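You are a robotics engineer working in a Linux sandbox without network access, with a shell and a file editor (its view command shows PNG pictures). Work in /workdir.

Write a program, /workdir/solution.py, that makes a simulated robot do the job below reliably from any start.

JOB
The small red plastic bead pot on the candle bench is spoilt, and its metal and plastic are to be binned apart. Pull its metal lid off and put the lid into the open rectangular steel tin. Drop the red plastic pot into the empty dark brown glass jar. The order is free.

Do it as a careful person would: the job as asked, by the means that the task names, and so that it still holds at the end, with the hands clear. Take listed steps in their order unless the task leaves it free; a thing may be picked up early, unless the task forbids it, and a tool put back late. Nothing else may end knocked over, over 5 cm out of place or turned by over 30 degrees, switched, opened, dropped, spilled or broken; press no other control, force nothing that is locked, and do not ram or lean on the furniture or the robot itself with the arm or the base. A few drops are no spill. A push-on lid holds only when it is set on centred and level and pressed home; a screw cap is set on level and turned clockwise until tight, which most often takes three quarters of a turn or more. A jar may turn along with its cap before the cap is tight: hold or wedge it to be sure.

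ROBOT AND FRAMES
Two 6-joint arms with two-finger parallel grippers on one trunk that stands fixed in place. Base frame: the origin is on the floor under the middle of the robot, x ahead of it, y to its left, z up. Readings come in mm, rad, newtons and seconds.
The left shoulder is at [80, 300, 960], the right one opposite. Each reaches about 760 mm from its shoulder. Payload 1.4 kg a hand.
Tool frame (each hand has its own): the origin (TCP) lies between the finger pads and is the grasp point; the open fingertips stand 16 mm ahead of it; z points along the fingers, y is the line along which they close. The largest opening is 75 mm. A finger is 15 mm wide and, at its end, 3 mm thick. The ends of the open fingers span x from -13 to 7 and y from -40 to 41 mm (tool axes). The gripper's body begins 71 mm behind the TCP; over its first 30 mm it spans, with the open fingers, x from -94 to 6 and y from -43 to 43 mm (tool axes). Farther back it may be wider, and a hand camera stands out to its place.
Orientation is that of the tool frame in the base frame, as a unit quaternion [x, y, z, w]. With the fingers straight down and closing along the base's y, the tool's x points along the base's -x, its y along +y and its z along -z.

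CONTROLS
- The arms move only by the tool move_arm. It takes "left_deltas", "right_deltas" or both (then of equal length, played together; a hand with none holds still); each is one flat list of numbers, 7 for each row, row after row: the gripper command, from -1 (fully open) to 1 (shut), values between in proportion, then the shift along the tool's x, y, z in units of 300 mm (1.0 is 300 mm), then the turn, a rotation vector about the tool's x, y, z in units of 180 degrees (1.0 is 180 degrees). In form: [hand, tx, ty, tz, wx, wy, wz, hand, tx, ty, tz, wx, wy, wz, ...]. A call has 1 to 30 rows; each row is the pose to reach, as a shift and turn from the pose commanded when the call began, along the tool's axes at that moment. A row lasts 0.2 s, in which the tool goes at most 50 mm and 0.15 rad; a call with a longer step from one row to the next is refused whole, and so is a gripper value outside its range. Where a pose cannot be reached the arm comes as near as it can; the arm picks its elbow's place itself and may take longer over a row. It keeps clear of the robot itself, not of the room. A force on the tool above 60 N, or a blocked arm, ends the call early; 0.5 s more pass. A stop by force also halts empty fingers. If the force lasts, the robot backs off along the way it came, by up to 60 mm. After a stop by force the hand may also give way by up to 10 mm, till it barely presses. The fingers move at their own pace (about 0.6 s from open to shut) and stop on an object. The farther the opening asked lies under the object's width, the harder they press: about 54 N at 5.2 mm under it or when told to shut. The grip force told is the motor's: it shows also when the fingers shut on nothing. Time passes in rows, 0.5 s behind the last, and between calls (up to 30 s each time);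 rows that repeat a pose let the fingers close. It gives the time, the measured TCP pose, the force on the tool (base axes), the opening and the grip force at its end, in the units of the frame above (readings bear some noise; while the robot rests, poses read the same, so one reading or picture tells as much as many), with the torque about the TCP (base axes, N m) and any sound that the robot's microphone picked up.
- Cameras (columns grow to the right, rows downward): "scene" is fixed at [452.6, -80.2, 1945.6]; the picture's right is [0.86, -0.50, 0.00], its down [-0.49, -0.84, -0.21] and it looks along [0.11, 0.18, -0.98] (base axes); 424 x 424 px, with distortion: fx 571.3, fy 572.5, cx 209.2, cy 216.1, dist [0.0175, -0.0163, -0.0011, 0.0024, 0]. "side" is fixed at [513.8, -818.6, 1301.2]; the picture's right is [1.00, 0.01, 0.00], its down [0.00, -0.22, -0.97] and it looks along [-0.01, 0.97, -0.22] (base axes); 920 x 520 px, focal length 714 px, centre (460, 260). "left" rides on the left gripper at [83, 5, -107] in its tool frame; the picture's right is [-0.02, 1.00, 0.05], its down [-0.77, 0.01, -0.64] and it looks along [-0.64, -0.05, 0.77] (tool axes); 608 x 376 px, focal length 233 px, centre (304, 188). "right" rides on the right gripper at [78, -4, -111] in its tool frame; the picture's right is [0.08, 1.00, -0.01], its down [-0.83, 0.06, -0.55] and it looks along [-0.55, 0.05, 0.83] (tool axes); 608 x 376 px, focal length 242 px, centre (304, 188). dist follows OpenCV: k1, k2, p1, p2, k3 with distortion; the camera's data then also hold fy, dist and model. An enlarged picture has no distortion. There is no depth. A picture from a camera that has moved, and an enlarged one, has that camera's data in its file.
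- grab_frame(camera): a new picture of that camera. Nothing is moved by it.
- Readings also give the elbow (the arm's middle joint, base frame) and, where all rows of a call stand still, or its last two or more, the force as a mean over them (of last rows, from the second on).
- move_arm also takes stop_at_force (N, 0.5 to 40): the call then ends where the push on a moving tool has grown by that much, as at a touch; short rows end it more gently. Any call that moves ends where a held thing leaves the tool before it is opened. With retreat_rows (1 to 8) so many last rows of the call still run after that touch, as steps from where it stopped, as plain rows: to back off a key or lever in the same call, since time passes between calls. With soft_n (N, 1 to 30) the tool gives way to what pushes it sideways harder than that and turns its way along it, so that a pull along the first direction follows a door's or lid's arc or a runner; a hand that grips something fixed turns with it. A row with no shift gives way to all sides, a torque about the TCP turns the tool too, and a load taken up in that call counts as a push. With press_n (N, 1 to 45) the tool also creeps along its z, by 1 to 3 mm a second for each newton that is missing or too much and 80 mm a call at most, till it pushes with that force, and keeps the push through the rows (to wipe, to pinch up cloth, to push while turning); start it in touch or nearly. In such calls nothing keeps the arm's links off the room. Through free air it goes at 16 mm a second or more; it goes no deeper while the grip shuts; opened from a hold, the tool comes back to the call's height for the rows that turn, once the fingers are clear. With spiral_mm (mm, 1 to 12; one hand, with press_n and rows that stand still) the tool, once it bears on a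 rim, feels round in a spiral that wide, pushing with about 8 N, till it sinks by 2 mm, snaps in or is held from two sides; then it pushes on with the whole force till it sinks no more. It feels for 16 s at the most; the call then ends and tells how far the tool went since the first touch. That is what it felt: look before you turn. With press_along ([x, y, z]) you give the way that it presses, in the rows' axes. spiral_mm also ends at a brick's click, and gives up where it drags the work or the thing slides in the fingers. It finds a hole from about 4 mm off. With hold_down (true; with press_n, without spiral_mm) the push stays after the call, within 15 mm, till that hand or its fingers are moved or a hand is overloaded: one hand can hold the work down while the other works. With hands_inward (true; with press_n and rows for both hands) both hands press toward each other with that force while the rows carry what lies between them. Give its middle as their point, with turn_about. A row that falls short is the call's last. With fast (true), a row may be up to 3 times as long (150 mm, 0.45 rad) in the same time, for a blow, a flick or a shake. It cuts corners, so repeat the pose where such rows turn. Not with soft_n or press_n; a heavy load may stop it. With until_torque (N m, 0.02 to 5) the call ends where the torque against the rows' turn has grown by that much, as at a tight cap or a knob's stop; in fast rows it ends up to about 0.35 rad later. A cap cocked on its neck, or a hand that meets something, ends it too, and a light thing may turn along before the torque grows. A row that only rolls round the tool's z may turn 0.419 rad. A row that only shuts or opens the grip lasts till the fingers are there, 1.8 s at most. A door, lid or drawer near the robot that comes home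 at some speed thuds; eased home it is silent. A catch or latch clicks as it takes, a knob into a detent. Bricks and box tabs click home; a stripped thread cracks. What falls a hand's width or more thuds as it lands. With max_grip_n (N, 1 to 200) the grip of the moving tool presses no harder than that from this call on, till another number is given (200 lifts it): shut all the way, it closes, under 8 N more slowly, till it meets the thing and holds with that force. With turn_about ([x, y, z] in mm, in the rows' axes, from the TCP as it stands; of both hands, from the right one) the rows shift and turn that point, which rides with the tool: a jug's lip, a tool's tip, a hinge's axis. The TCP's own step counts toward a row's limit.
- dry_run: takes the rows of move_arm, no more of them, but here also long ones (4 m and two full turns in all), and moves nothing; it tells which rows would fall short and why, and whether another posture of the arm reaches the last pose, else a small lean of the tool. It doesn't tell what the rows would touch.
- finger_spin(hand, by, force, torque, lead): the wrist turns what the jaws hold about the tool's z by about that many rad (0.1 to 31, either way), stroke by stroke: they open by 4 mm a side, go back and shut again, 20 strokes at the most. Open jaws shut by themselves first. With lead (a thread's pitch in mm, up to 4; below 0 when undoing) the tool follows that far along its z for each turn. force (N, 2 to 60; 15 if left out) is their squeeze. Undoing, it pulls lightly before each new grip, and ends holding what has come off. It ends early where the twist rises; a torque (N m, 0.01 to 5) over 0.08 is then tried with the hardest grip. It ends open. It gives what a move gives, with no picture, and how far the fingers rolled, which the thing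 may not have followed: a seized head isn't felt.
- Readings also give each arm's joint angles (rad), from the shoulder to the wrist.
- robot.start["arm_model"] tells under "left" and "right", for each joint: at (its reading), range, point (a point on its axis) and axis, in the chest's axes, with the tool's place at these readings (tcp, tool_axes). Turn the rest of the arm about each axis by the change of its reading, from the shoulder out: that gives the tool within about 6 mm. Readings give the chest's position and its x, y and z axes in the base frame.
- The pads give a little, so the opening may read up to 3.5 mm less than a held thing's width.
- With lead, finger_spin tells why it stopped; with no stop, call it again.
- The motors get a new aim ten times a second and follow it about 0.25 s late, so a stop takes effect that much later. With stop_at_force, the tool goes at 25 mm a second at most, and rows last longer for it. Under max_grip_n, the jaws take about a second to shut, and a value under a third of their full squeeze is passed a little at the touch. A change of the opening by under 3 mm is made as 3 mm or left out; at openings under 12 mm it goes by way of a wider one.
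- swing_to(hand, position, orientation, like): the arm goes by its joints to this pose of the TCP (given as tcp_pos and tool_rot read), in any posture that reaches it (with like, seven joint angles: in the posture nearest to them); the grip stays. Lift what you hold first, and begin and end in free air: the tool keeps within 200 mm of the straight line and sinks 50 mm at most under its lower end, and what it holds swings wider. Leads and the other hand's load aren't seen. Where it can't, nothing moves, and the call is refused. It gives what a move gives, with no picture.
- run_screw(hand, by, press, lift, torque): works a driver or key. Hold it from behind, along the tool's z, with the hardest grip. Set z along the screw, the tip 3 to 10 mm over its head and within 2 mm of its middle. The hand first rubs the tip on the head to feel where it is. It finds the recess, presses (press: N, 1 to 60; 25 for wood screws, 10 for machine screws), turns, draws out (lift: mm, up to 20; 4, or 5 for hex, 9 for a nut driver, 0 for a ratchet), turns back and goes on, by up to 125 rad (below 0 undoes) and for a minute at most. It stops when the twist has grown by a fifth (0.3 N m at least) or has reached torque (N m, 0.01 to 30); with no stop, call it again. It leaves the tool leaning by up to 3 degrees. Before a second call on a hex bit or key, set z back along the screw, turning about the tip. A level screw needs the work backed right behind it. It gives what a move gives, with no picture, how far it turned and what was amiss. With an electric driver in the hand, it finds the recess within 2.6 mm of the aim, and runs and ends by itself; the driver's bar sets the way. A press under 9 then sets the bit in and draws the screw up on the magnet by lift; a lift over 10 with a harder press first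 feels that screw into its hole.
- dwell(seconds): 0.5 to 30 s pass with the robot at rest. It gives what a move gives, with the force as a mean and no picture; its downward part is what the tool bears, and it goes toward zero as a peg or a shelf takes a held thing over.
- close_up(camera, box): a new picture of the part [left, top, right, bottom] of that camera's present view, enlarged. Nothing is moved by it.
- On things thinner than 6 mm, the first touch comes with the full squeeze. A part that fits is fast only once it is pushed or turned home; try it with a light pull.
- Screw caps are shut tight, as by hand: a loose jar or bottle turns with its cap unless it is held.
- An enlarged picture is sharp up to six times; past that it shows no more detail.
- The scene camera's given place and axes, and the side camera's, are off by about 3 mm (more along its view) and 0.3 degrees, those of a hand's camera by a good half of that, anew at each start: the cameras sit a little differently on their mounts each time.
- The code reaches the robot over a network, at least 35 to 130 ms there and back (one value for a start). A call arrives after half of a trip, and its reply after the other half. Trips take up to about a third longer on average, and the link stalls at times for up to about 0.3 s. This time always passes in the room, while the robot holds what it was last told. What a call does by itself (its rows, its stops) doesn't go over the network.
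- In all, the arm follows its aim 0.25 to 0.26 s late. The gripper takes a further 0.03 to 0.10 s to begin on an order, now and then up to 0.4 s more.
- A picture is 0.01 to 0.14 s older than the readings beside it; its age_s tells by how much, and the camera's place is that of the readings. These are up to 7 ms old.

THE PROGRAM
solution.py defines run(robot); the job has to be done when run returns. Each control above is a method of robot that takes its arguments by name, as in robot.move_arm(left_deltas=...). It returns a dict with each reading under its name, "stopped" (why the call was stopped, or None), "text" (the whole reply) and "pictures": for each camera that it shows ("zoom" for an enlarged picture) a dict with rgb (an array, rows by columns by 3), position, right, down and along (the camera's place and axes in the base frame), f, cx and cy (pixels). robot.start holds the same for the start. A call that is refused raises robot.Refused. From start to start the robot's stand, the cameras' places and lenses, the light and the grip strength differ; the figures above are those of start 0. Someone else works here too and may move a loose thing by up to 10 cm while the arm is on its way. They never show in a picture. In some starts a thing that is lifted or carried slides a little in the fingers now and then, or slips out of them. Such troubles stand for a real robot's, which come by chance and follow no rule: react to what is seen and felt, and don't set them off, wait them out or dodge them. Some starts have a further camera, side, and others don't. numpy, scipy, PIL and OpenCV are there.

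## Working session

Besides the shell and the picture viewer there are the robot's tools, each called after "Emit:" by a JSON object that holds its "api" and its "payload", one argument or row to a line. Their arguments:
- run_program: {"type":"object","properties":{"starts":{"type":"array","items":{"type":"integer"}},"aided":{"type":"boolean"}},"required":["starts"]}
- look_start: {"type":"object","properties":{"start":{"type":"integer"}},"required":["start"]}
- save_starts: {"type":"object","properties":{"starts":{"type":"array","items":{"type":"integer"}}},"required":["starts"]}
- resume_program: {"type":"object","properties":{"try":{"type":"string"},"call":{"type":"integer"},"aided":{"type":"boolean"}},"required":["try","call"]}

Start 0 reads:
t: 0.0
left_tcp_pos: [398.8, 300.5, 887.2]
left_tool_rot: [0.001, 1.0, -0.003, 0.009]
left_ft_force: [1.0, -0.7, 1.0]
left_moment: [-0.01, 0.02, -0.03]
left_opening: 75.0
left_grasp_force: 0.1
left_joint angles: [-0.003, 0.456, 0.0, 1.632, 1.037, 1.564, -0.005]
left_elbow: [196.0, 301.2, 1197.1]
right_tcp_pos: [396.6, -298.9, 883.9]
right_tool_rot: [-0.004, 1.0, 0.003, -0.001]
right_ft_force: [-0.3, -0.6, -0.1]
right_moment: [0.0, 0.05, 0.02]
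right_opening: 75.0
right_grasp_force: 0.0
right_joint angles: [0.0, 0.468, 0.0, 1.63, 1.045, 1.564, -0.007]
right_elbow: [199.0, -300.1, 1195.9]
chest position: [-0.0, -0.2, 960.0]
chest axes: [[1.0, 0.0, 0.0], [0.0, 1.0, 0.0], [0.0, 0.0, 1.0]]
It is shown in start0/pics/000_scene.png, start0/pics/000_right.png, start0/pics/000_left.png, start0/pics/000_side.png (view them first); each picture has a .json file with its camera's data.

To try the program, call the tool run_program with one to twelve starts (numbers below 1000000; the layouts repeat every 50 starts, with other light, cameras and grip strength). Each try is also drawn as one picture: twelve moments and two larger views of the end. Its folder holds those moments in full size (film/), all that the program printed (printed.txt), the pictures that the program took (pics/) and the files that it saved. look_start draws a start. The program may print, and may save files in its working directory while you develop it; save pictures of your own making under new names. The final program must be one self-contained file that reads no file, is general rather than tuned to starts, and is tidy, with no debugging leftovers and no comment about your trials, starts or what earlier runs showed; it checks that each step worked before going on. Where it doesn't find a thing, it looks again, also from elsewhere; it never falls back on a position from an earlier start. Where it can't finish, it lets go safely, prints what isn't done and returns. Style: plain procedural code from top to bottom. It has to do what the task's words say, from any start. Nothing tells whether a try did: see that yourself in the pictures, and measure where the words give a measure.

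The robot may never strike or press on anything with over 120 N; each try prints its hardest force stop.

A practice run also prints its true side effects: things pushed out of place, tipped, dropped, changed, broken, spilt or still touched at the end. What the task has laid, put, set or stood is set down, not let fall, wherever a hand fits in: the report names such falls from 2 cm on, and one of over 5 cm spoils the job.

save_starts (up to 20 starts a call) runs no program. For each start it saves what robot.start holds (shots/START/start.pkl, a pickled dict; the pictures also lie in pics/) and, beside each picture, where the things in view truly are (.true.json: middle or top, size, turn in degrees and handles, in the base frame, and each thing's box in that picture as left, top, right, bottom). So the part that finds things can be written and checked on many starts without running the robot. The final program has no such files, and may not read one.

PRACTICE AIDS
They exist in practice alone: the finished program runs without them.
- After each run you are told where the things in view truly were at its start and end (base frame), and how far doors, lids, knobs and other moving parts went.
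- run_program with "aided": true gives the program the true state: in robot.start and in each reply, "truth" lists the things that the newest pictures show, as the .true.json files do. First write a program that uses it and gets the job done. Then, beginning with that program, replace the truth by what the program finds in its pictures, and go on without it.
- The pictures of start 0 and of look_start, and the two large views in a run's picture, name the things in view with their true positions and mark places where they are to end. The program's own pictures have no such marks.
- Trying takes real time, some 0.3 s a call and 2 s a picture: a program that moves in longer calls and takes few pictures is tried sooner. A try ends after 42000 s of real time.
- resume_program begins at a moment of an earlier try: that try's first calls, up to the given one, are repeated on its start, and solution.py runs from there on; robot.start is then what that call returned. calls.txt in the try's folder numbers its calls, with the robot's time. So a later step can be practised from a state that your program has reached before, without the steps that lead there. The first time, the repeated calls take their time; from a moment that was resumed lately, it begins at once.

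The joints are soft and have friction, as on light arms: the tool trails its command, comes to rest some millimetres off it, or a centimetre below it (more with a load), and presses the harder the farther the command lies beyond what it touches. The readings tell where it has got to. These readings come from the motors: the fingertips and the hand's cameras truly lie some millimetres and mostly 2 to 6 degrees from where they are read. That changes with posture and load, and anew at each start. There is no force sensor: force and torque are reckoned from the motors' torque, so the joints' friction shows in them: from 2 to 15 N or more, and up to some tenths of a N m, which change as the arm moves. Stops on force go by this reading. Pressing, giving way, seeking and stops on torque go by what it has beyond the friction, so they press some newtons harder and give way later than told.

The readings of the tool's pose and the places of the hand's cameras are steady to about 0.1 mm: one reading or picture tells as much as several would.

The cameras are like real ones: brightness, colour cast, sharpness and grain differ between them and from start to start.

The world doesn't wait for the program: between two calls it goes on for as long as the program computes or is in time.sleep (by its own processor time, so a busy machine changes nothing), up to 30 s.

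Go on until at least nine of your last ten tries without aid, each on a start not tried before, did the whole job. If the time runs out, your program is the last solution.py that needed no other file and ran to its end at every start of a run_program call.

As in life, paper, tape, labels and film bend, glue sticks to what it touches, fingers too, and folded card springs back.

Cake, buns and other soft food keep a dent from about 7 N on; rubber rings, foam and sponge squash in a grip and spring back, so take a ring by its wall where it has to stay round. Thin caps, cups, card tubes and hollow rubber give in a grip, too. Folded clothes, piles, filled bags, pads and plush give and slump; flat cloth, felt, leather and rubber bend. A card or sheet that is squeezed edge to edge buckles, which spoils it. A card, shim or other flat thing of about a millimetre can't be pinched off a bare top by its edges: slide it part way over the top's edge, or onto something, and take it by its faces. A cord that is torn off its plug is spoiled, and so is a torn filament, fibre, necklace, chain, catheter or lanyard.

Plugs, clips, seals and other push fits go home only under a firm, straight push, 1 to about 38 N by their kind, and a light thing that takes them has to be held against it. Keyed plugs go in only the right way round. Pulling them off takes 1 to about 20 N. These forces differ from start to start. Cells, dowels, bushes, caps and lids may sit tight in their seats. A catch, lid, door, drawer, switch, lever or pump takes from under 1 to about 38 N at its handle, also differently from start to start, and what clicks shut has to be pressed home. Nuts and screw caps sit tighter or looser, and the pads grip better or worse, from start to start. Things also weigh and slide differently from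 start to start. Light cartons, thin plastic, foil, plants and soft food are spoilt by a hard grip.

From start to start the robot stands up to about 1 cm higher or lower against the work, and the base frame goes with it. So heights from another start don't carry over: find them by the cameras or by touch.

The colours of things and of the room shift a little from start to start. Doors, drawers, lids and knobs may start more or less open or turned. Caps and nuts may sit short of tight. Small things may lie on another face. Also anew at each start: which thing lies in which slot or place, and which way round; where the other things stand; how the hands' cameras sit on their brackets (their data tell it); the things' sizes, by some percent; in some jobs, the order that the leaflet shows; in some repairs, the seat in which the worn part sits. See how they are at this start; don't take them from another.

```bash
cd /workdir; ls -laR . | head -50; for f in start0/pics/*.json; do echo $f; cat $f; echo; done; nproc; free -g; python3 -c "import cv2, scipy, numpy; print(cv2.__version__, scipy.__version__, numpy.__version__)"; pip list 2>/dev/null
```

```text
.:
total 16
drwxr-xr-x  4 agent agent 4096 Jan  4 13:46 .
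drwxr-xr-x 22 root  root  4096 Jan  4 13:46 ..
drwxr-xr-x  2 agent agent 4096 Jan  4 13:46 pics
drwxr-xr-x  3 agent agent 4096 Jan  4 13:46 start0

./pics:
total 8
drwxr-xr-x 2 agent agent 4096 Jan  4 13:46 .
drwxr-xr-x 4 agent agent 4096 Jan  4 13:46 ..

./start0:
total 12
drwxr-xr-x 3 agent agent 4096 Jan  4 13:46 .
drwxr-xr-x 4 agent agent 4096 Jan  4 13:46 ..
drwxr-xr-x 2 agent agent 4096 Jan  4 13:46 pics

./start0/pics:
total 1440
drwxr-xr-x 2 agent agent   4096 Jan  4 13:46 .
drwxr-xr-x 3 agent agent   4096 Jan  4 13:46 ..
-rw-r--r-- 1 agent agent    195 Jan  1  1970 000_left.json
-rw-r--r-- 1 agent agent 300929 Jan  1  1970 000_left.png
-rw-r--r-- 1 agent agent    195 Jan  1  1970 000_right.json
-rw-r--r-- 1 agent agent 296422 Jan  1  1970 000_right.png
-rw-r--r-- 1 agent agent    275 Jan  1  1970 000_scene.json
-rw-r--r-- 1 agent agent 254985 Jan  1  1970 000_scene.png
-rw-r--r-- 1 agent agent    193 Jan  1  1970 000_side.json
-rw-r--r-- 1 agent agent 585950 Jan  1  1970 000_side.png
start0/pics/000_left.json
{"position": [313.4, 306.8, 993.1], "right": [0.0233, 0.9984, -0.053], "down": [0.7581, 0.0169, 0.6519], "along": [0.6518, -0.0553, -0.7564], "f": 232.8, "cx": 304.0, "cy": 188.0, "age_s": 0.019}
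start0/pics/000_right.json
{"position": [319.2, -302.9, 995.7], "right": [-0.0829, 0.9964, 0.0189], "down": [0.831, 0.0587, 0.5532], "along": [0.5501, 0.0616, -0.8328], "f": 242.3, "cx": 304.0, "cy": 188.0, "age_s": 0.015}
start0/pics/000_scene.json
{"position": [452.6, -80.2, 1945.6], "right": [0.8633, -0.5048, 0.0], "down": [-0.4933, -0.8436, -0.2121], "along": [0.1071, 0.1831, -0.9772], "f": 571.3, "cx": 209.2, "cy": 216.1, "fy": 572.5, "dist": [0.0175, -0.0163, -0.0011, 0.0024, 0], "model": "radial", "age_s": 0.056}
start0/pics/000_side.json
{"position": [513.8, -818.6, 1301.2], "right": [1.0, 0.0067, 0.0], "down": [0.0015, -0.2239, -0.9746], "along": [-0.0065, 0.9746, -0.2239], "f": 714.3, "cx": 460.0, "cy": 260.0, "age_s": 0.105}
2
               total        used        free      shared  buff/cache   available
Mem:               3           0           3           0           0           3
Swap:              0           0           0
4.12.0 1.16.1 2.3.5
```

View /workdir/start0/pics/000_scene.png

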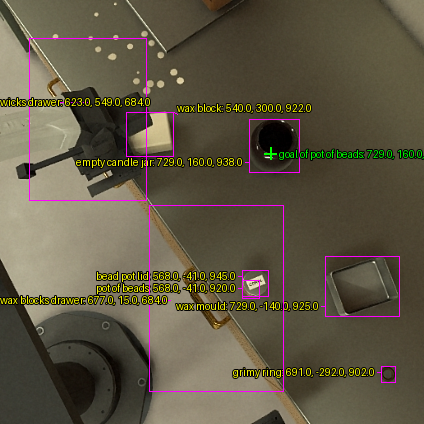

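View /workdir/start0/pics/000_right.png

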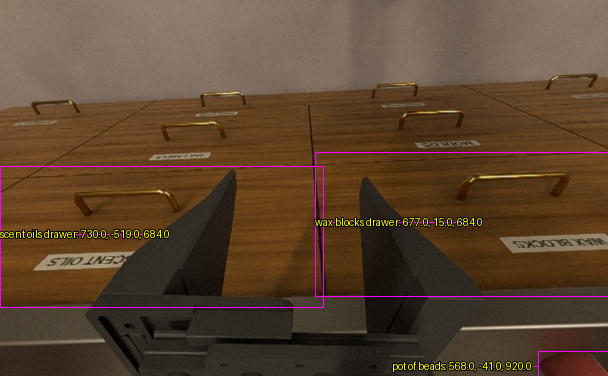

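View /workdir/start0/pics/000_left.png

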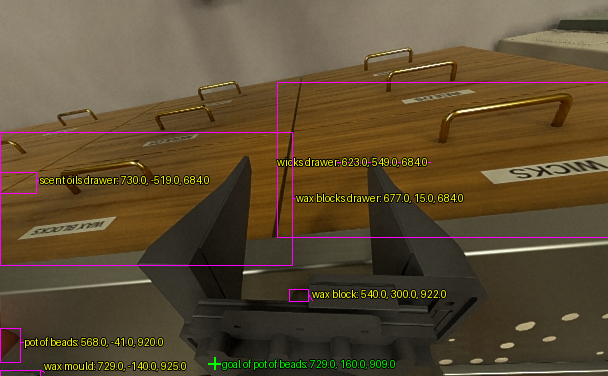

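View /workdir/start0/pics/000_side.png

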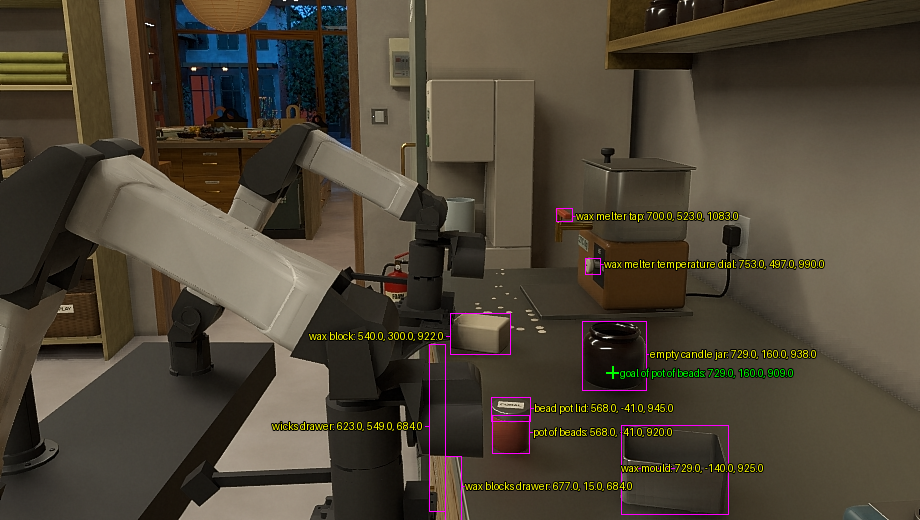

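Emit:
{"api": "save_starts", "payload": {
  "starts": [0,1,2,3,4,5,6,7,8,9,10,11,12,13,14,15,16,17,18,19]
}}

```text
shots/0: start.pkl, pics/000_scene.true.json, pics/000_right.true.json, pics/000_left.true.json, pics/000_side.true.json
shots/1: start.pkl, pics/000_scene.true.json, pics/000_right.true.json, pics/000_left.true.json, pics/000_side.true.json
shots/2: start.pkl, pics/000_scene.true.json, pics/000_right.true.json, pics/000_left.true.json, pics/000_side.true.json
shots/3: start.pkl, pics/000_scene.true.json, pics/000_right.true.json, pics/000_left.true.json, pics/000_side.true.json
shots/4: start.pkl, pics/000_scene.true.json, pics/000_right.true.json, pics/000_left.true.json, pics/000_side.true.json
shots/5: start.pkl, pics/000_scene.true.json, pics/000_right.true.json, pics/000_left.true.json, pics/000_side.true.json
shots/6: start.pkl, pics/000_scene.true.json, pics/000_right.true.json, pics/000_left.true.json, pics/000_side.true.json
shots/7: start.pkl, pics/000_scene.true.json, pics/000_right.true.json, pics/000_left.true.json, pics/000_side.true.json
shots/8: start.pkl, pics/000_scene.true.json, pics/000_right.true.json, pics/000_left.true.json, pics/000_side.true.json
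shots/9: start.pkl, pics/000_scene.true.json, pics/000_right.true.json, pics/000_left.true.json, pics/000_side.true.json
shots/10: start.pkl, pics/000_scene.true.json, pics/000_right.true.json, pics/000_left.true.json, pics/000_side.true.json
shots/11: start.pkl, pics/000_scene.true.json, pics/000_right.true.json, pics/000_left.true.json, pics/000_side.true.json
shots/12: start.pkl, pics/000_scene.true.json, pics/000_right.true.json, pics/000_left.true.json, pics/000_side.true.json
shots/13: start.pkl, pics/000_scene.true.json, pics/000_right.true.json, pics/000_left.true.json, pics/000_side.true.json
shots/14: start.pkl, pics/000_scene.true.json, pics/000_right.true.json, pics/000_left.true.json, pics/000_side.true.json
shots/15: start.pkl, pics/000_scene.true.json, pics/000_right.true.json, pics/000_left.true.json, pics/000_side.true.json
shots/16: start.pkl, pics/000_scene.true.json, pics/000_right.true.json, pics/000_left.true.json, pics/000_side.true.json
shots/17: start.pkl, pics/000_scene.true.json, pics/000_right.true.json, pics/000_left.true.json, pics/000_side.true.json
shots/18: start.pkl, pics/000_scene.true.json, pics/000_right.true.json, pics/000_left.true.json, pics/000_side.true.json
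shots/19: start.pkl, pics/000_scene.true.json, pics/000_right.true.json, pics/000_left.true.json, pics/000_side.true.json
```

```bash
cd /workdir; ls shots/0 shots/0/pics; cat shots/0/pics/000_scene.true.json; echo; cat shots/0/pics/000_side.true.json; python3 -c "
import pickle
d=pickle.load(open('shots/0/start.pkl','rb'))
for k,v in d.items():
    if k=='pictures':
        for c,p in v.items():
            print(c,{a:(b if a!='rgb' else b.shape) for a,b in p.items()})
    else: print(k,repr(v))
"
```

```text
shots/0:
pics
start.pkl

shots/0/pics:
000_left.json
000_left.png
000_left.true.json
000_right.json
000_right.png
000_right.true.json
000_scene.json
000_scene.png
000_scene.true.json
000_side.json
000_side.png
000_side.true.json
{"time_s": 0.0, "things": [{"name": "pot of beads", "centre": [568.0, -41.0, 920.0], "size": [44.0, 44.0, 40.0], "yaw": -8.0, "tilt": 0, "foot_top_z": [900.0, 940.0], "box": [242, 280, 259, 298]}, {"name": "empty candle jar", "centre": [729.0, 160.0, 938.0], "size": [88.0, 88.0, 77.0], "yaw": -5.0, "tilt": 0, "foot_top_z": [900.0, 977.0], "box": [249, 119, 299, 172]}, {"name": "wax block", "centre": [540.0, 300.0, 922.0], "size": [86.0, 64.0, 45.0], "yaw": -21.0, "tilt": 0, "foot_top_z": [900.0, 945.0], "box": [126, 112, 173, 156]}, {"name": "grimy ring", "centre": [691.0, -292.0, 902.0], "size": [28.0, 28.0, 7.0], "yaw": 35.0, "tilt": 0, "foot_top_z": [899.0, 906.0], "box": [381, 366, 395, 382]}, {"name": "bead pot lid", "centre": [568.0, -41.0, 945.0], "size": [46.0, 46.0, 10.0], "yaw": -8.0, "tilt": 0, "foot_top_z": [940.0, 950.0], "box": [242, 270, 268, 296]}, {"name": "wax mould", "centre": [729.0, -140.0, 925.0], "size": [100.0, 80.0, 50.0], "yaw": -12.0, "tilt": 0, "foot_top_z": [900.0, 950.0], "box": [325, 256, 399, 316]}, {"name":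 "wicks drawer", "centre": [623.0, 549.0, 684.0], "handles": [[419.0, 528.0, 721.0]], "moves": "slides", "axis": [-1.0, -0.1, 0.0], "now": 0.0, "shut_open": [0.0, 400.0], "box": [29, 38, 146, 200]}, {"name": "wax melter temperature dial", "centre": [753.0, 497.0, 990.0], "handles": [[750.0, 496.0, 990.0]], "moves": "turns", "axis": [1.0, 0.1, 0.0], "pivot": [768.0, 498.0, 990.0], "now": 0.0, "shut_open": [0.0, 180.0]}, {"name": "wax melter tap", "centre": [700.0, 523.0, 1083.0], "handles": [[702.0, 507.0, 1085.0]], "moves": "turns", "axis": [0.0, 0.0, -1.0], "pivot": [697.0, 551.0, 1070.0], "now": 0.0, "shut_open": [0.0, 90.0]}, {"name": "scent oils drawer", "centre": [730.0, -519.0, 684.0], "handles": [[526.0, -539.0, 721.0]], "moves": "slides", "axis": [-1.0, -0.1, 0.0], "now": 0.0, "shut_open": [0.0, 400.0]}, {"name": "wax blocks drawer", "centre": [677.0, 15.0, 684.0], "handles": [[473.0, -5.0, 721.0]], "moves": "slides", "axis": [-1.0, -0.1, 0.0], "now": 0.0, "shut_open": [0.0, 400.0], "box": [149, 205, 283, 391]}]}
{"time_s": 0.0, "things": [{"name": "pot of beads", "centre": [568.0, -41.0, 920.0], "size": [44.0, 44.0, 40.0], "yaw": -8.0, "tilt": 0, "foot_top_z": [900.0, 940.0], "box": [492, 415, 529, 453]}, {"name": "empty candle jar", "centre": [729.0, 160.0, 938.0], "size": [88.0, 88.0, 77.0], "yaw": -5.0, "tilt": 0, "foot_top_z": [900.0, 977.0], "box": [582, 321, 646, 390]}, {"name": "wax block", "centre": [540.0, 300.0, 922.0], "size": [86.0, 64.0, 45.0], "yaw": -21.0, "tilt": 0, "foot_top_z": [900.0, 945.0], "box": [450, 313, 510, 354]}, {"name": "grimy ring", "centre": [691.0, -292.0, 902.0], "size": [28.0, 28.0, 7.0], "yaw": 35.0, "tilt": 0, "foot_top_z": [899.0, 906.0]}, {"name": "bead pot lid", "centre": [568.0, -41.0, 945.0], "size": [46.0, 46.0, 10.0],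 "yaw": -8.0, "tilt": 0, "foot_top_z": [940.0, 950.0], "box": [491, 397, 530, 421]}, {"name": "wax mould", "centre": [729.0, -140.0, 925.0], "size": [100.0, 80.0, 50.0], "yaw": -12.0, "tilt": 0, "foot_top_z": [900.0, 950.0], "box": [621, 425, 728, 514]}, {"name": "wicks drawer", "centre": [623.0, 549.0, 684.0], "handles": [[419.0, 528.0, 721.0]], "moves": "slides", "axis": [-1.0, -0.1, 0.0], "now": 0.0, "shut_open": [0.0, 400.0], "box": [429, 344, 445, 511]}, {"name": "wax melter temperature dial", "centre": [753.0, 497.0, 990.0], "handles": [[750.0, 496.0, 990.0]], "moves": "turns", "axis": [1.0, 0.1, 0.0], "pivot": [768.0, 498.0, 990.0], "now": 0.0, "shut_open": [0.0, 180.0], "box": [585, 258, 600, 274]}, {"name": "wax melter tap", "centre": [700.0, 523.0, 1083.0], "handles": [[702.0, 507.0, 1085.0]], "moves": "turns", "axis": [0.0, 0.0, -1.0], "pivot": [697.0, 551.0, 1070.0], "now": 0.0, "shut_open": [0.0, 90.0], "box": [556, 208, 572, 221]}, {"name": "scent oils drawer", "centre": [730.0, -519.0, 684.0], "handles": [[526.0, -539.0, 721.0]], "moves": "slides", "axis": [-1.0, -0.1, 0.0], "now": 0.0, "shut_open": [0.0, 400.0]}, {"name": "wax blocks drawer", "centre": [677.0, 15.0, 684.0], "handles": [[473.0, -5.0, 721.0]], "moves": "slides", "axis": [-1.0, -0.1, 0.0], "now": 0.0, "shut_open": [0.0, 400.0], "box": [445, 456, 461, 520]}]}stopped None
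text 't: 0.0\nleft_tcp_pos: [398.8, 300.5, 887.2]\nleft_tool_rot: [0.001, 1.0, -0.003, 0.009]\nleft_ft_force: [1.0, -0.7, 1.0]\nleft_moment: [-0.01, 0.02, -0.03]\nleft_opening: 75.0\nleft_grasp_force: 0.1\nleft_joint angles: [-0.003, 0.456, 0.0, 1.632, 1.037, 1.564, -0.005]\nleft_elbow: [196.0, 301.2, 1197.1]\nright_tcp_pos: [396.6, -298.9, 883.9]\nright_tool_rot: [-0.004, 1.0, 0.003, -0.001]\nright_ft_force: [-0.3, -0.6, -0.1]\nright_moment: [0.0, 0.05, 0.02]\nright_opening: 75.0\nright_grasp_force: 0.0\nright_joint angles: [0.0, 0.468, 0.0, 1.63, 1.045, 1.564, -0.007]\nright_elbow: [199.0, -300.1, 1195.9]\nchest position: [-0.0, -0.2, 960.0]\nchest axes: [[1.0, 0.0, 0.0], [0.0, 1.0, 0.0], [0.0, 0.0, 1.0]]'
t 0.0
left_tcp_pos [398.8, 300.5, 887.2]
left_tool_rot [0.001, 1.0, -0.003, 0.009]
left_ft_force [1.0, -0.7, 1.0]
left_moment [-0.01, 0.02, -0.03]
left_opening 75.0
left_grasp_force 0.1
left_joint angles [-0.003, 0.456, 0.0, 1.632, 1.037, 1.564, -0.005]
left_elbow [196.0, 301.2, 1197.1]
right_tcp_pos [396.6, -298.9, 883.9]
right_tool_rot [-0.004, 1.0, 0.003, -0.001]
right_ft_force [-0.3, -0.6, -0.1]
right_moment [0.0, 0.05, 0.02]
right_opening 75.0
right_grasp_force 0.0
right_joint angles [0.0, 0.468, 0.0, 1.63, 1.045, 1.564, -0.007]
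right_elbow [199.0, -300.1, 1195.9]
chest position [-0.0, -0.2, 960.0]
chest axes [[1.0, 0.0, 0.0], [0.0, 1.0, 0.0], [0.0, 0.0, 1.0]]
scene {'position': array([ 452.6,  -80.2, 1945.6]), 'right': array([ 0.8633, -0.5048,  0.    ]), 'down': array([-0.4933, -0.8436, -0.2121]), 'along': array([ 0.1071,  0.1831, -0.9772]), 'f': 571.3, 'cx': 209.2, 'cy': 216.1, 'fy': 572.5, 'dist': array([ 0.0175, -0.0163, -0.0011,  0.0024,  0.    ]), 'model': 'radial', 'age_s': 0.056, 'rgb': (424, 424, 3)}
right {'position': array([ 319.2, -302.9,  995.7]), 'right': array([-0.0829,  0.9964,  0.0189]), 'down': array([0.831 , 0.0587, 0.5532]), 'along': array([ 0.5501,  0.0616, -0.8328]), 'f': 242.3, 'cx': 304.0, 'cy': 188.0, 'age_s': 0.015, 'rgb': (376, 608, 3)}
left {'position': array([313.4, 306.8, 993.1]), 'right': array([ 0.0233,  0.9984, -0.053 ]), 'down': array([0.7581, 0.0169, 0.6519]), 'along': array([ 0.6518, -0.0553, -0.7564]), 'f': 232.8, 'cx': 304.0, 'cy': 188.0, 'age_s': 0.019, 'rgb': (376, 608, 3)}
side {'position': array([ 513.8, -818.6, 1301.2]), 'right': array([1.    , 0.0067, 0.    ]), 'down': array([ 0.0015, -0.2239, -0.9746]), 'along': array([-0.0065,  0.9746, -0.2239]), 'f': 714.3, 'cx': 460.0, 'cy': 260.0, 'age_s': 0.105, 'rgb': (520, 920, 3)}
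arm_model {'left': {'at': [-0.00419, 0.45518, 0.0, 1.63188, 1.03707, 1.56294, -0.00541], 'range': [[-2.58309, 3.01942], [-1.53589, 2.05949], [0.0, 0.0], [0.03491, 3.05433], [-1.53589, 1.53589], [0.03491, 3.10669], [-2.05949, 2.05949]], 'point': [[60.0, 300.0, -40.9], [80.0, 300.1, 0.0], [80.0, 300.1, 0.0], [196.1, 300.5, 237.1], [438.7, 301.6, 168.4], [479.5, 301.8, 95.1], [440.6, 301.3, 59.1]], 'axis': [[0.0, 0.0, -1.0], [-0.0042, 1.0, 0.0], [0.0, 0.0, 0.0], [-0.0042, 1.0, 0.0], [-0.0042, 1.0, 0.0], [0.9998, 0.0042, 0.0174], [-0.0174, 0.0078, 0.9998]], 'slides': [False, False, False, False, False, False, False], 'tcp': [398.9, 300.4, -72.7], 'tool_axes': [[-0.9998, 0.0012, -0.0175], [0.0013, 1.0, -0.0077], [0.0174, -0.0078, -0.9998]]}, 'right': {'at': [0.00052, 0.46827, 0.0, 1.62961, 1.04632, 1.56434, -0.00611], 'range': [[-2.58309, 3.01942], [-1.53589, 2.05949], [0.0, 0.0], [0.03491, 3.05433], [-1.53589, 1.53589], [0.03491, 3.10669], [-2.05949, 2.05949]], 'point': [[60.0, -300.0, -40.9], [80.0, -300.0, 0.0], [80.0, -300.0, 0.0], [199.2, -299.9, 235.6], [441.1, -299.8, 164.2], [480.4, -299.8, 90.1], [440.8, -299.6, 54.9]], 'axis': [[0.0, 0.0, 1.0], [-0.0005, 1.0, 0.0], [0.0, 0.0, 0.0], [-0.0005, 1.0, 0.0], [-0.0005, 1.0, 0.0], [-1.0, -0.0005, 0.0026], [-0.0026, 0.0064, -1.0]], 'slides': [False, False, False, False, False, False, False], 'tcp': [396.5, -299.0, -76.0], 'tool_axes': [[-1.0, -0.0066, 0.0026], [-0.0066, 1.0, 0.0064], [-0.0026, 0.0064, -1.0]]}}
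```

```bash
cd /workdir; cat > summ.py <<'E'
import pickle,json,glob,os,sys
import numpy as np
from PIL import Image
S=sorted(int(os.path.basename(p)) for p in glob.glob('shots/*'))
for s in S:
    d=pickle.load(open(f'shots/{s}/start.pkl','rb'))
    T={}
    for f in glob.glob(f'shots/{s}/pics/*.true.json'):
        for t in json.load(open(f))['things']: T[t['name']]=t
    sc=d['pictures']['scene']
    print(s,'side' in d['pictures'],sc['position'],sc['along'],sc['f'],sc['rgb'].shape, d['left_tcp_pos'],d['right_tcp_pos'])
    for n,t in T.items():
        if 'size' in t: print('     ',n,t['centre'],t['size'],t['yaw'],t['foot_top_z'])
E
python3 summ.py
python3 -c "
from PIL import Image
import pickle
W=Image.new('RGB',(424*4,424*3))
for s in range(12):
    im=Image.fromarray(pickle.load(open(f'shots/{s}/start.pkl','rb'))['pictures']['scene']['rgb']).resize((424,424))
    W.paste(im,(424*(s%4),424*(s//4)))
W.save('m1.png')
"
```

```text
0 True [ 452.6  -80.2 1945.6] [ 0.1071  0.1831 -0.9772] 571.3 (424, 424, 3) [398.8, 300.5, 887.2] [396.6, -298.9, 883.9]
      pot of beads [568.0, -41.0, 920.0] [44.0, 44.0, 40.0] -8.0 [900.0, 940.0]
      empty candle jar [729.0, 160.0, 938.0] [88.0, 88.0, 77.0] -5.0 [900.0, 977.0]
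      wax block [540.0, 300.0, 922.0] [86.0, 64.0, 45.0] -21.0 [900.0, 945.0]
      grimy ring [691.0, -292.0, 902.0] [28.0, 28.0, 7.0] 35.0 [899.0, 906.0]
      bead pot lid [568.0, -41.0, 945.0] [46.0, 46.0, 10.0] -8.0 [940.0, 950.0]
      wax mould [729.0, -140.0, 925.0] [100.0, 80.0, 50.0] -12.0 [900.0, 950.0]
1 True [ 317.2  -88.5 2258.4] [ 0.1116  0.1074 -0.9879] 589.5 (424, 424, 3) [397.8, 301.4, 885.6] [398.7, -297.0, 884.2]
      pot of beads [519.0, -114.0, 916.0] [44.0, 44.0, 40.0] 3.0 [896.0, 936.0]
      empty candle jar [694.0, 39.0, 935.0] [88.0, 88.0, 77.0] 13.0 [896.0, 973.0]
      bead pot lid [519.0, -114.0, 941.0] [46.0, 46.0, 10.0] 3.0 [936.0, 946.0]
      grimy ring [635.0, -428.0, 899.0] [29.0, 29.0, 7.0] -28.0 [895.0, 902.0]
      wax block [596.0, 121.0, 919.0] [83.0, 62.0, 46.0] -55.0 [896.0, 942.0]
      wax mould [674.0, -266.0, 921.0] [100.0, 80.0, 50.0] 19.0 [896.0, 946.0]
2 True [ 320.7   61.  1924.2] [ 0.2852 -0.1659 -0.944 ] 595.4 (424, 424, 3) [396.8, 300.3, 884.7] [396.9, -302.1, 884.3]
      pot of beads [552.0, -147.0, 927.0] [44.0, 44.0, 40.0] 9.0 [907.0, 947.0]
      empty candle jar [748.0, 24.0, 946.0] [88.0, 88.0, 77.0] 15.0 [907.0, 984.0]
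      grimy ring [557.0, -425.0, 910.0] [31.0, 31.0, 8.0] 6.0 [906.0, 914.0]
      bead pot lid [552.0, -147.0, 952.0] [46.0, 46.0, 10.0] 9.0 [947.0, 957.0]
      wax mould [702.0, -255.0, 932.0] [100.0, 80.0, 50.0] -10.0 [907.0, 957.0]
      wax block [675.0, 147.0, 928.0] [86.0, 64.0, 42.0] -135.0 [907.0, 949.0]
3 True [ 292.8  171.6 1883.3] [ 0.2049 -0.2214 -0.9534] 487.4 (424, 424, 3) [398.3, 301.2, 885.0] [395.9, -297.3, 884.1]
      pot of beads [540.0, -160.0, 918.0] [44.0, 44.0, 40.0] -7.0 [898.0, 938.0]
      empty candle jar [715.0, 6.0, 936.0] [88.0, 88.0, 77.0] -16.0 [898.0, 975.0]
      bead pot lid [540.0, -160.0, 943.0] [46.0, 46.0, 10.0] -7.0 [938.0, 948.0]
      wax block [574.0, 175.0, 920.0] [77.0, 58.0, 45.0] -103.0 [898.0, 943.0]
      grimy ring [555.0, -456.0, 900.0] [30.0, 30.0, 8.0] 44.0 [897.0, 904.0]
      wax mould [703.0, -282.0, 923.0] [100.0, 80.0, 50.0] -1.0 [898.0, 948.0]
4 True [ 313.7 -161.9 2256.8] [ 0.1482  0.1692 -0.9744] 595.4 (424, 424, 3) [399.2, 301.1, 884.8] [396.4, -300.1, 884.2]
      pot of beads [557.0, -133.0, 914.0] [44.0, 44.0, 40.0] 4.0 [894.0, 934.0]
      empty candle jar [732.0, 39.0, 933.0] [88.0, 88.0, 77.0] 10.0 [894.0, 971.0]
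      grimy ring [613.0, -345.0, 897.0] [30.0, 30.0, 8.0] 44.0 [893.0, 901.0]
      bead pot lid [557.0, -133.0, 939.0] [46.0, 46.0, 10.0] 4.0 [934.0, 944.0]
      wax block [636.0, 153.0, 915.0] [78.0, 58.0, 42.0] -51.0 [894.0, 935.0]
      wax mould [681.0, -263.0, 919.0] [100.0, 80.0, 50.0] 1.0 [894.0, 944.0]
5 True [ 212.3  156.2 2234.8] [ 0.2227 -0.1638 -0.961 ] 577.9 (424, 424, 3) [398.2, 299.4, 885.2] [397.7, -302.4, 884.4]
      pot of beads [554.0, -178.0, 918.0] [44.0, 44.0, 40.0] -10.0 [898.0, 938.0]
      empty candle jar [741.0, -8.0, 937.0] [88.0, 88.0, 77.0] -9.0 [898.0, 976.0]
      bead pot lid [554.0, -178.0, 944.0] [46.0, 46.0, 10.0] -10.0 [939.0, 949.0]
      grimy ring [564.0, -481.0, 901.0] [30.0, 30.0, 8.0] 47.0 [897.0, 905.0]
      wax mould [692.0, -280.0, 923.0] [100.0, 80.0, 50.0] -9.0 [898.0, 948.0]
      wax block [631.0, 52.0, 921.0] [78.0, 58.0, 46.0] -85.0 [898.0, 944.0]
6 True [ 318.5 -224.8 1882.8] [ 0.2367  0.333  -0.9127] 589.5 (424, 424, 3) [398.9, 301.2, 885.1] [396.4, -301.1, 884.2]
      pot of beads [543.0, -86.0, 924.0] [44.0, 44.0, 40.0] -13.0 [904.0, 944.0]
      empty candle jar [727.0, 72.0, 942.0] [88.0, 88.0, 77.0] -1.0 [904.0, 981.0]
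      wax block [621.0, 180.0, 927.0] [79.0, 59.0, 46.0] -85.0 [904.0, 950.0]
      grimy ring [655.0, -329.0, 906.0] [31.0, 31.0, 8.0] -60.0 [902.0, 910.0]
      bead pot lid [543.0, -86.0, 949.0] [46.0, 46.0, 10.0] -13.0 [944.0, 954.0]
      wax mould [667.0, -197.0, 929.0] [100.0, 80.0, 50.0] -9.0 [904.0, 954.0]
7 True [ 185.7  -83.3 1858.2] [ 0.3855  0.1328 -0.9131] 524.5 (424, 424, 3) [400.6, 303.2, 897.5] [398.7, -299.3, 884.6]
      pot of beads [511.0, -96.0, 912.0] [44.0, 44.0, 40.0] 4.0 [892.0, 932.0]
      empty candle jar [670.0, 76.0, 930.0] [88.0, 88.0, 77.0] 6.0 [892.0, 969.0]
      wax block [612.0, 222.0, 913.0] [78.0, 59.0, 43.0] -81.0 [892.0, 935.0]
      bead pot lid [511.0, -96.0, 937.0] [46.0, 46.0, 10.0] 4.0 [932.0, 942.0]
      grimy ring [641.0, -353.0, 894.0] [28.0, 28.0, 7.0] -30.0 [891.0, 898.0]
      wax mould [675.0, -224.0, 917.0] [100.0, 80.0, 50.0] 21.0 [892.0, 942.0]
8 True [ 226.3   68.4 1916.3] [ 0.2608 -0.1085 -0.9593] 513.5 (424, 424, 3) [308.2, 299.7, 885.9] [308.9, -298.0, 884.6]
      pot of beads [485.0, -85.0, 927.0] [44.0, 44.0, 40.0] 12.0 [907.0, 947.0]
      empty candle jar [687.0, 89.0, 945.0] [88.0, 88.0, 77.0] 13.0 [907.0, 984.0]
      wax block [508.0, 239.0, 930.0] [86.0, 64.0, 47.0] -95.0 [907.0, 954.0]
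      grimy ring [577.0, -328.0, 910.0] [31.0, 32.0, 8.0] 55.0 [906.0, 914.0]
      bead pot lid [485.0, -85.0, 952.0] [46.0, 46.0, 10.0] 12.0 [947.0, 957.0]
      wax mould [626.0, -217.0, 932.0] [100.0, 80.0, 50.0] 3.0 [907.0, 957.0]
9 True [ 159.2 -130.8 2225.8] [ 0.2971  0.1476 -0.9434] 577.9 (424, 424, 3) [396.8, 300.8, 885.6] [393.8, -300.2, 885.6]
      pot of beads [555.0, -118.0, 911.0] [44.0, 44.0, 40.0] 11.0 [891.0, 931.0]
      empty candle jar [752.0, 19.0, 929.0] [88.0, 88.0, 77.0] -17.0 [891.0, 968.0]
      wax block [588.0, 180.0, 912.0] [81.0, 61.0, 42.0] -93.0 [891.0, 933.0]
      bead pot lid [555.0, -118.0, 936.0] [46.0, 46.0, 10.0] 11.0 [931.0, 941.0]
      grimy ring [593.0, -464.0, 893.0] [30.0, 30.0, 8.0] -52.0 [890.0, 897.0]
      wax mould [674.0, -280.0, 916.0] [100.0, 80.0, 50.0] 15.0 [891.0, 941.0]
10 True [ 227.5 -172.7 1869.4] [ 0.2964  0.2365 -0.9253] 498.8 (424, 424, 3) [396.2, 300.4, 885.9] [396.9, -297.5, 884.5]
      pot of beads [519.0, -155.0, 916.0] [44.0, 44.0, 40.0] 14.0 [896.0, 936.0]
      empty candle jar [721.0, 11.0, 934.0] [88.0, 88.0, 77.0] 13.0 [896.0, 973.0]
      bead pot lid [519.0, -155.0, 941.0] [46.0, 46.0, 10.0] 14.0 [936.0, 946.0]
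      wax mould [637.0, -307.0, 921.0] [100.0, 80.0, 50.0] 8.0 [896.0, 946.0]
      wax block [612.0, 183.0, 917.0] [83.0, 62.0, 42.0] -123.0 [896.0, 937.0]
      grimy ring [582.0, -504.0, 898.0] [29.0, 29.0, 7.0] 48.0 [895.0, 902.0]
11 True [ 541.  261. 1909.] [-0.0063 -0.369  -0.9294] 543.7 (424, 424, 3) [397.4, 300.6, 885.3] [396.1, -302.3, 884.0]
      pot of beads [528.0, -138.0, 922.0] [44.0, 44.0, 40.0] -19.0 [902.0, 942.0]
      empty candle jar [742.0, 5.0, 940.0] [88.0, 88.0, 77.0] 4.0 [902.0, 979.0]
      grimy ring [569.0, -369.0, 904.0] [30.0, 30.0, 8.0] 48.0 [901.0, 908.0]
      bead pot lid [528.0, -138.0, 947.0] [46.0, 46.0, 10.0] -19.0 [942.0, 952.0]
      wax block [591.0, 106.0, 926.0] [83.0, 63.0, 48.0] -87.0 [902.0, 950.0]
      wax mould [679.0, -290.0, 927.0] [100.0, 80.0, 50.0] -7.0 [902.0, 952.0]
12 True [ 522.3  261.9 1903.3] [-0.02   -0.4308 -0.9022] 572.2 (424, 424, 3) [396.9, 296.6, 885.8] [306.5, -302.7, 884.5]
      pot of beads [503.0, -225.0, 910.0] [44.0, 44.0, 40.0] -8.0 [890.0, 930.0]
      empty candle jar [703.0, -53.0, 929.0] [88.0, 88.0, 77.0] -19.0 [890.0, 968.0]
      bead pot lid [503.0, -225.0, 936.0] [46.0, 46.0, 10.0] -8.0 [931.0, 941.0]
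      wax block [545.0, 47.0, 912.0] [79.0, 59.0, 43.0] -56.0 [890.0, 934.0]
      wax mould [640.0, -328.0, 915.0] [100.0, 80.0, 50.0] -23.0 [890.0, 940.0]
      grimy ring [611.0, -478.0, 893.0] [31.0, 31.0, 8.0] -8.0 [889.0, 897.0]
13 True [ 150.   -52.  1881.1] [ 0.4084  0.0779 -0.9095] 505.1 (424, 424, 3) [397.3, 300.5, 885.3] [306.3, -300.5, 884.5]
      pot of beads [490.0, -180.0, 926.0] [44.0, 44.0, 40.0] 6.0 [906.0, 946.0]
      empty candle jar [678.0, -10.0, 945.0] [88.0, 88.0, 77.0] 8.0 [906.0, 984.0]
      bead pot lid [490.0, -180.0, 952.0] [46.0, 46.0, 10.0] 6.0 [947.0, 957.0]
      grimy ring [503.0, -436.0, 909.0] [32.0, 32.0, 8.0] 19.0 [905.0, 913.0]
      wax block [621.0, 169.0, 929.0] [84.0, 63.0, 45.0] -113.0 [906.0, 951.0]
      wax mould [623.0, -307.0, 931.0] [100.0, 80.0, 50.0] -1.0 [906.0, 956.0]
14 True [ 635.7    7.5 1927.3] [-0.1377 -0.0448 -0.9895] 547.6 (424, 424, 3) [399.5, 299.2, 886.0] [397.1, -300.5, 884.3]
      pot of beads [548.0, -126.0, 913.0] [44.0, 44.0, 40.0] 14.0 [893.0, 933.0]
      empty candle jar [713.0, 40.0, 931.0] [88.0, 88.0, 77.0] -14.0 [893.0, 970.0]
      wax block [595.0, 192.0, 914.0] [79.0, 59.0, 43.0] -111.0 [893.0, 936.0]
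      bead pot lid [548.0, -126.0, 938.0] [46.0, 46.0, 10.0] 14.0 [933.0, 943.0]
      grimy ring [650.0, -419.0, 896.0] [33.0, 33.0, 8.0] 56.0 [892.0, 900.0]
      wax mould [688.0, -249.0, 918.0] [100.0, 80.0, 50.0] -12.0 [893.0, 943.0]
15 True [ 254.8  201.6 1878.2] [ 0.2647 -0.2276 -0.9371] 523.2 (424, 424, 3) [397.8, 299.7, 885.3] [397.1, -299.8, 884.4]
      pot of beads [548.0, -122.0, 920.0] [44.0, 44.0, 40.0] 21.0 [900.0, 940.0]
      empty candle jar [721.0, 65.0, 938.0] [88.0, 88.0, 77.0] -13.0 [900.0, 977.0]
      wax block [575.0, 147.0, 922.0] [79.0, 60.0, 46.0] -26.0 [900.0, 945.0]
      bead pot lid [548.0, -122.0, 945.0] [46.0, 46.0, 10.0] 21.0 [940.0, 950.0]
      grimy ring [665.0, -351.0, 902.0] [28.0, 28.0, 7.0] 50.0 [899.0, 906.0]
      wax mould [707.0, -252.0, 925.0] [100.0, 80.0, 50.0] -3.0 [900.0, 950.0]
16 True [ 561.4  301.3 1899.7] [-0.0246 -0.3917 -0.9197] 583.7 (424, 424, 3) [398.6, 302.6, 886.4] [394.4, -300.0, 885.0]
      pot of beads [556.0, -139.0, 929.0] [44.0, 44.0, 40.0] -8.0 [909.0, 949.0]
      empty candle jar [722.0, 35.0, 948.0] [88.0, 88.0, 77.0] -7.0 [909.0, 986.0]
      grimy ring [616.0, -366.0, 912.0] [33.0, 33.0, 8.0] -2.0 [908.0, 916.0]
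      bead pot lid [556.0, -139.0, 954.0] [46.0, 46.0, 10.0] -8.0 [949.0, 959.0]
      wax block [630.0, 95.0, 931.0] [80.0, 60.0, 43.0] -107.0 [909.0, 952.0]
      wax mould [726.0, -289.0, 934.0] [100.0, 80.0, 50.0] -17.0 [909.0, 959.0]
17 True [ 220.6   68.3 1884.7] [ 0.3715 -0.1181 -0.9209] 548.3 (424, 424, 3) [397.7, 297.4, 886.6] [397.4, -300.1, 885.4]
      pot of beads [554.0, -137.0, 920.0] [44.0, 44.0, 40.0] 14.0 [900.0, 940.0]
      empty candle jar [721.0, 53.0, 939.0] [88.0, 88.0, 77.0] -13.0 [900.0, 978.0]
      bead pot lid [554.0, -137.0, 946.0] [46.0, 46.0, 10.0] 14.0 [941.0, 951.0]
      grimy ring [659.0, -356.0, 903.0] [31.0, 31.0, 8.0] 47.0 [899.0, 907.0]
      wax block [614.0, 117.0, 924.0] [80.0, 60.0, 48.0] -134.0 [900.0, 948.0]
      wax mould [710.0, -255.0, 925.0] [100.0, 80.0, 50.0] 16.0 [900.0, 950.0]
18 True [ 263.8   21.1 1905. ] [ 0.3278 -0.0426 -0.9438] 551.1 (424, 424, 3) [396.7, 299.5, 885.3] [397.9, -302.6, 884.4]
      pot of beads [528.0, -64.0, 928.0] [44.0, 44.0, 40.0] -7.0 [908.0, 948.0]
      empty candle jar [716.0, 123.0, 946.0] [88.0, 88.0, 77.0] -7.0 [908.0, 985.0]
      wax block [609.0, 197.0, 932.0] [83.0, 62.0, 48.0] -82.0 [908.0, 956.0]
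      grimy ring [634.0, -361.0, 911.0] [31.0, 31.0, 8.0] -2.0 [907.0, 914.0]
      bead pot lid [528.0, -64.0, 953.0] [46.0, 46.0, 10.0] -7.0 [948.0, 958.0]
      wax mould [683.0, -176.0, 933.0] [100.0, 80.0, 50.0] -9.0 [908.0, 958.0]
19 True [ 502.1 -150.4 1935. ] [ 0.016   0.2298 -0.9731] 583.7 (424, 424, 3) [396.5, 302.8, 885.2] [393.3, -299.1, 884.5]
      pot of beads [542.0, -84.0, 923.0] [44.0, 44.0, 40.0] -4.0 [903.0, 943.0]
      empty candle jar [716.0, 119.0, 941.0] [88.0, 88.0, 77.0] 21.0 [903.0, 980.0]
      grimy ring [616.0, -289.0, 906.0] [30.0, 30.0, 8.0] -52.0 [902.0, 909.0]
      wax block [617.0, 242.0, 925.0] [87.0, 65.0, 44.0] -117.0 [903.0, 947.0]
      bead pot lid [542.0, -84.0, 948.0] [46.0, 46.0, 10.0] -4.0 [943.0, 953.0]
      wax mould [709.0, -177.0, 928.0] [100.0, 80.0, 50.0] -8.0 [903.0, 953.0]
```

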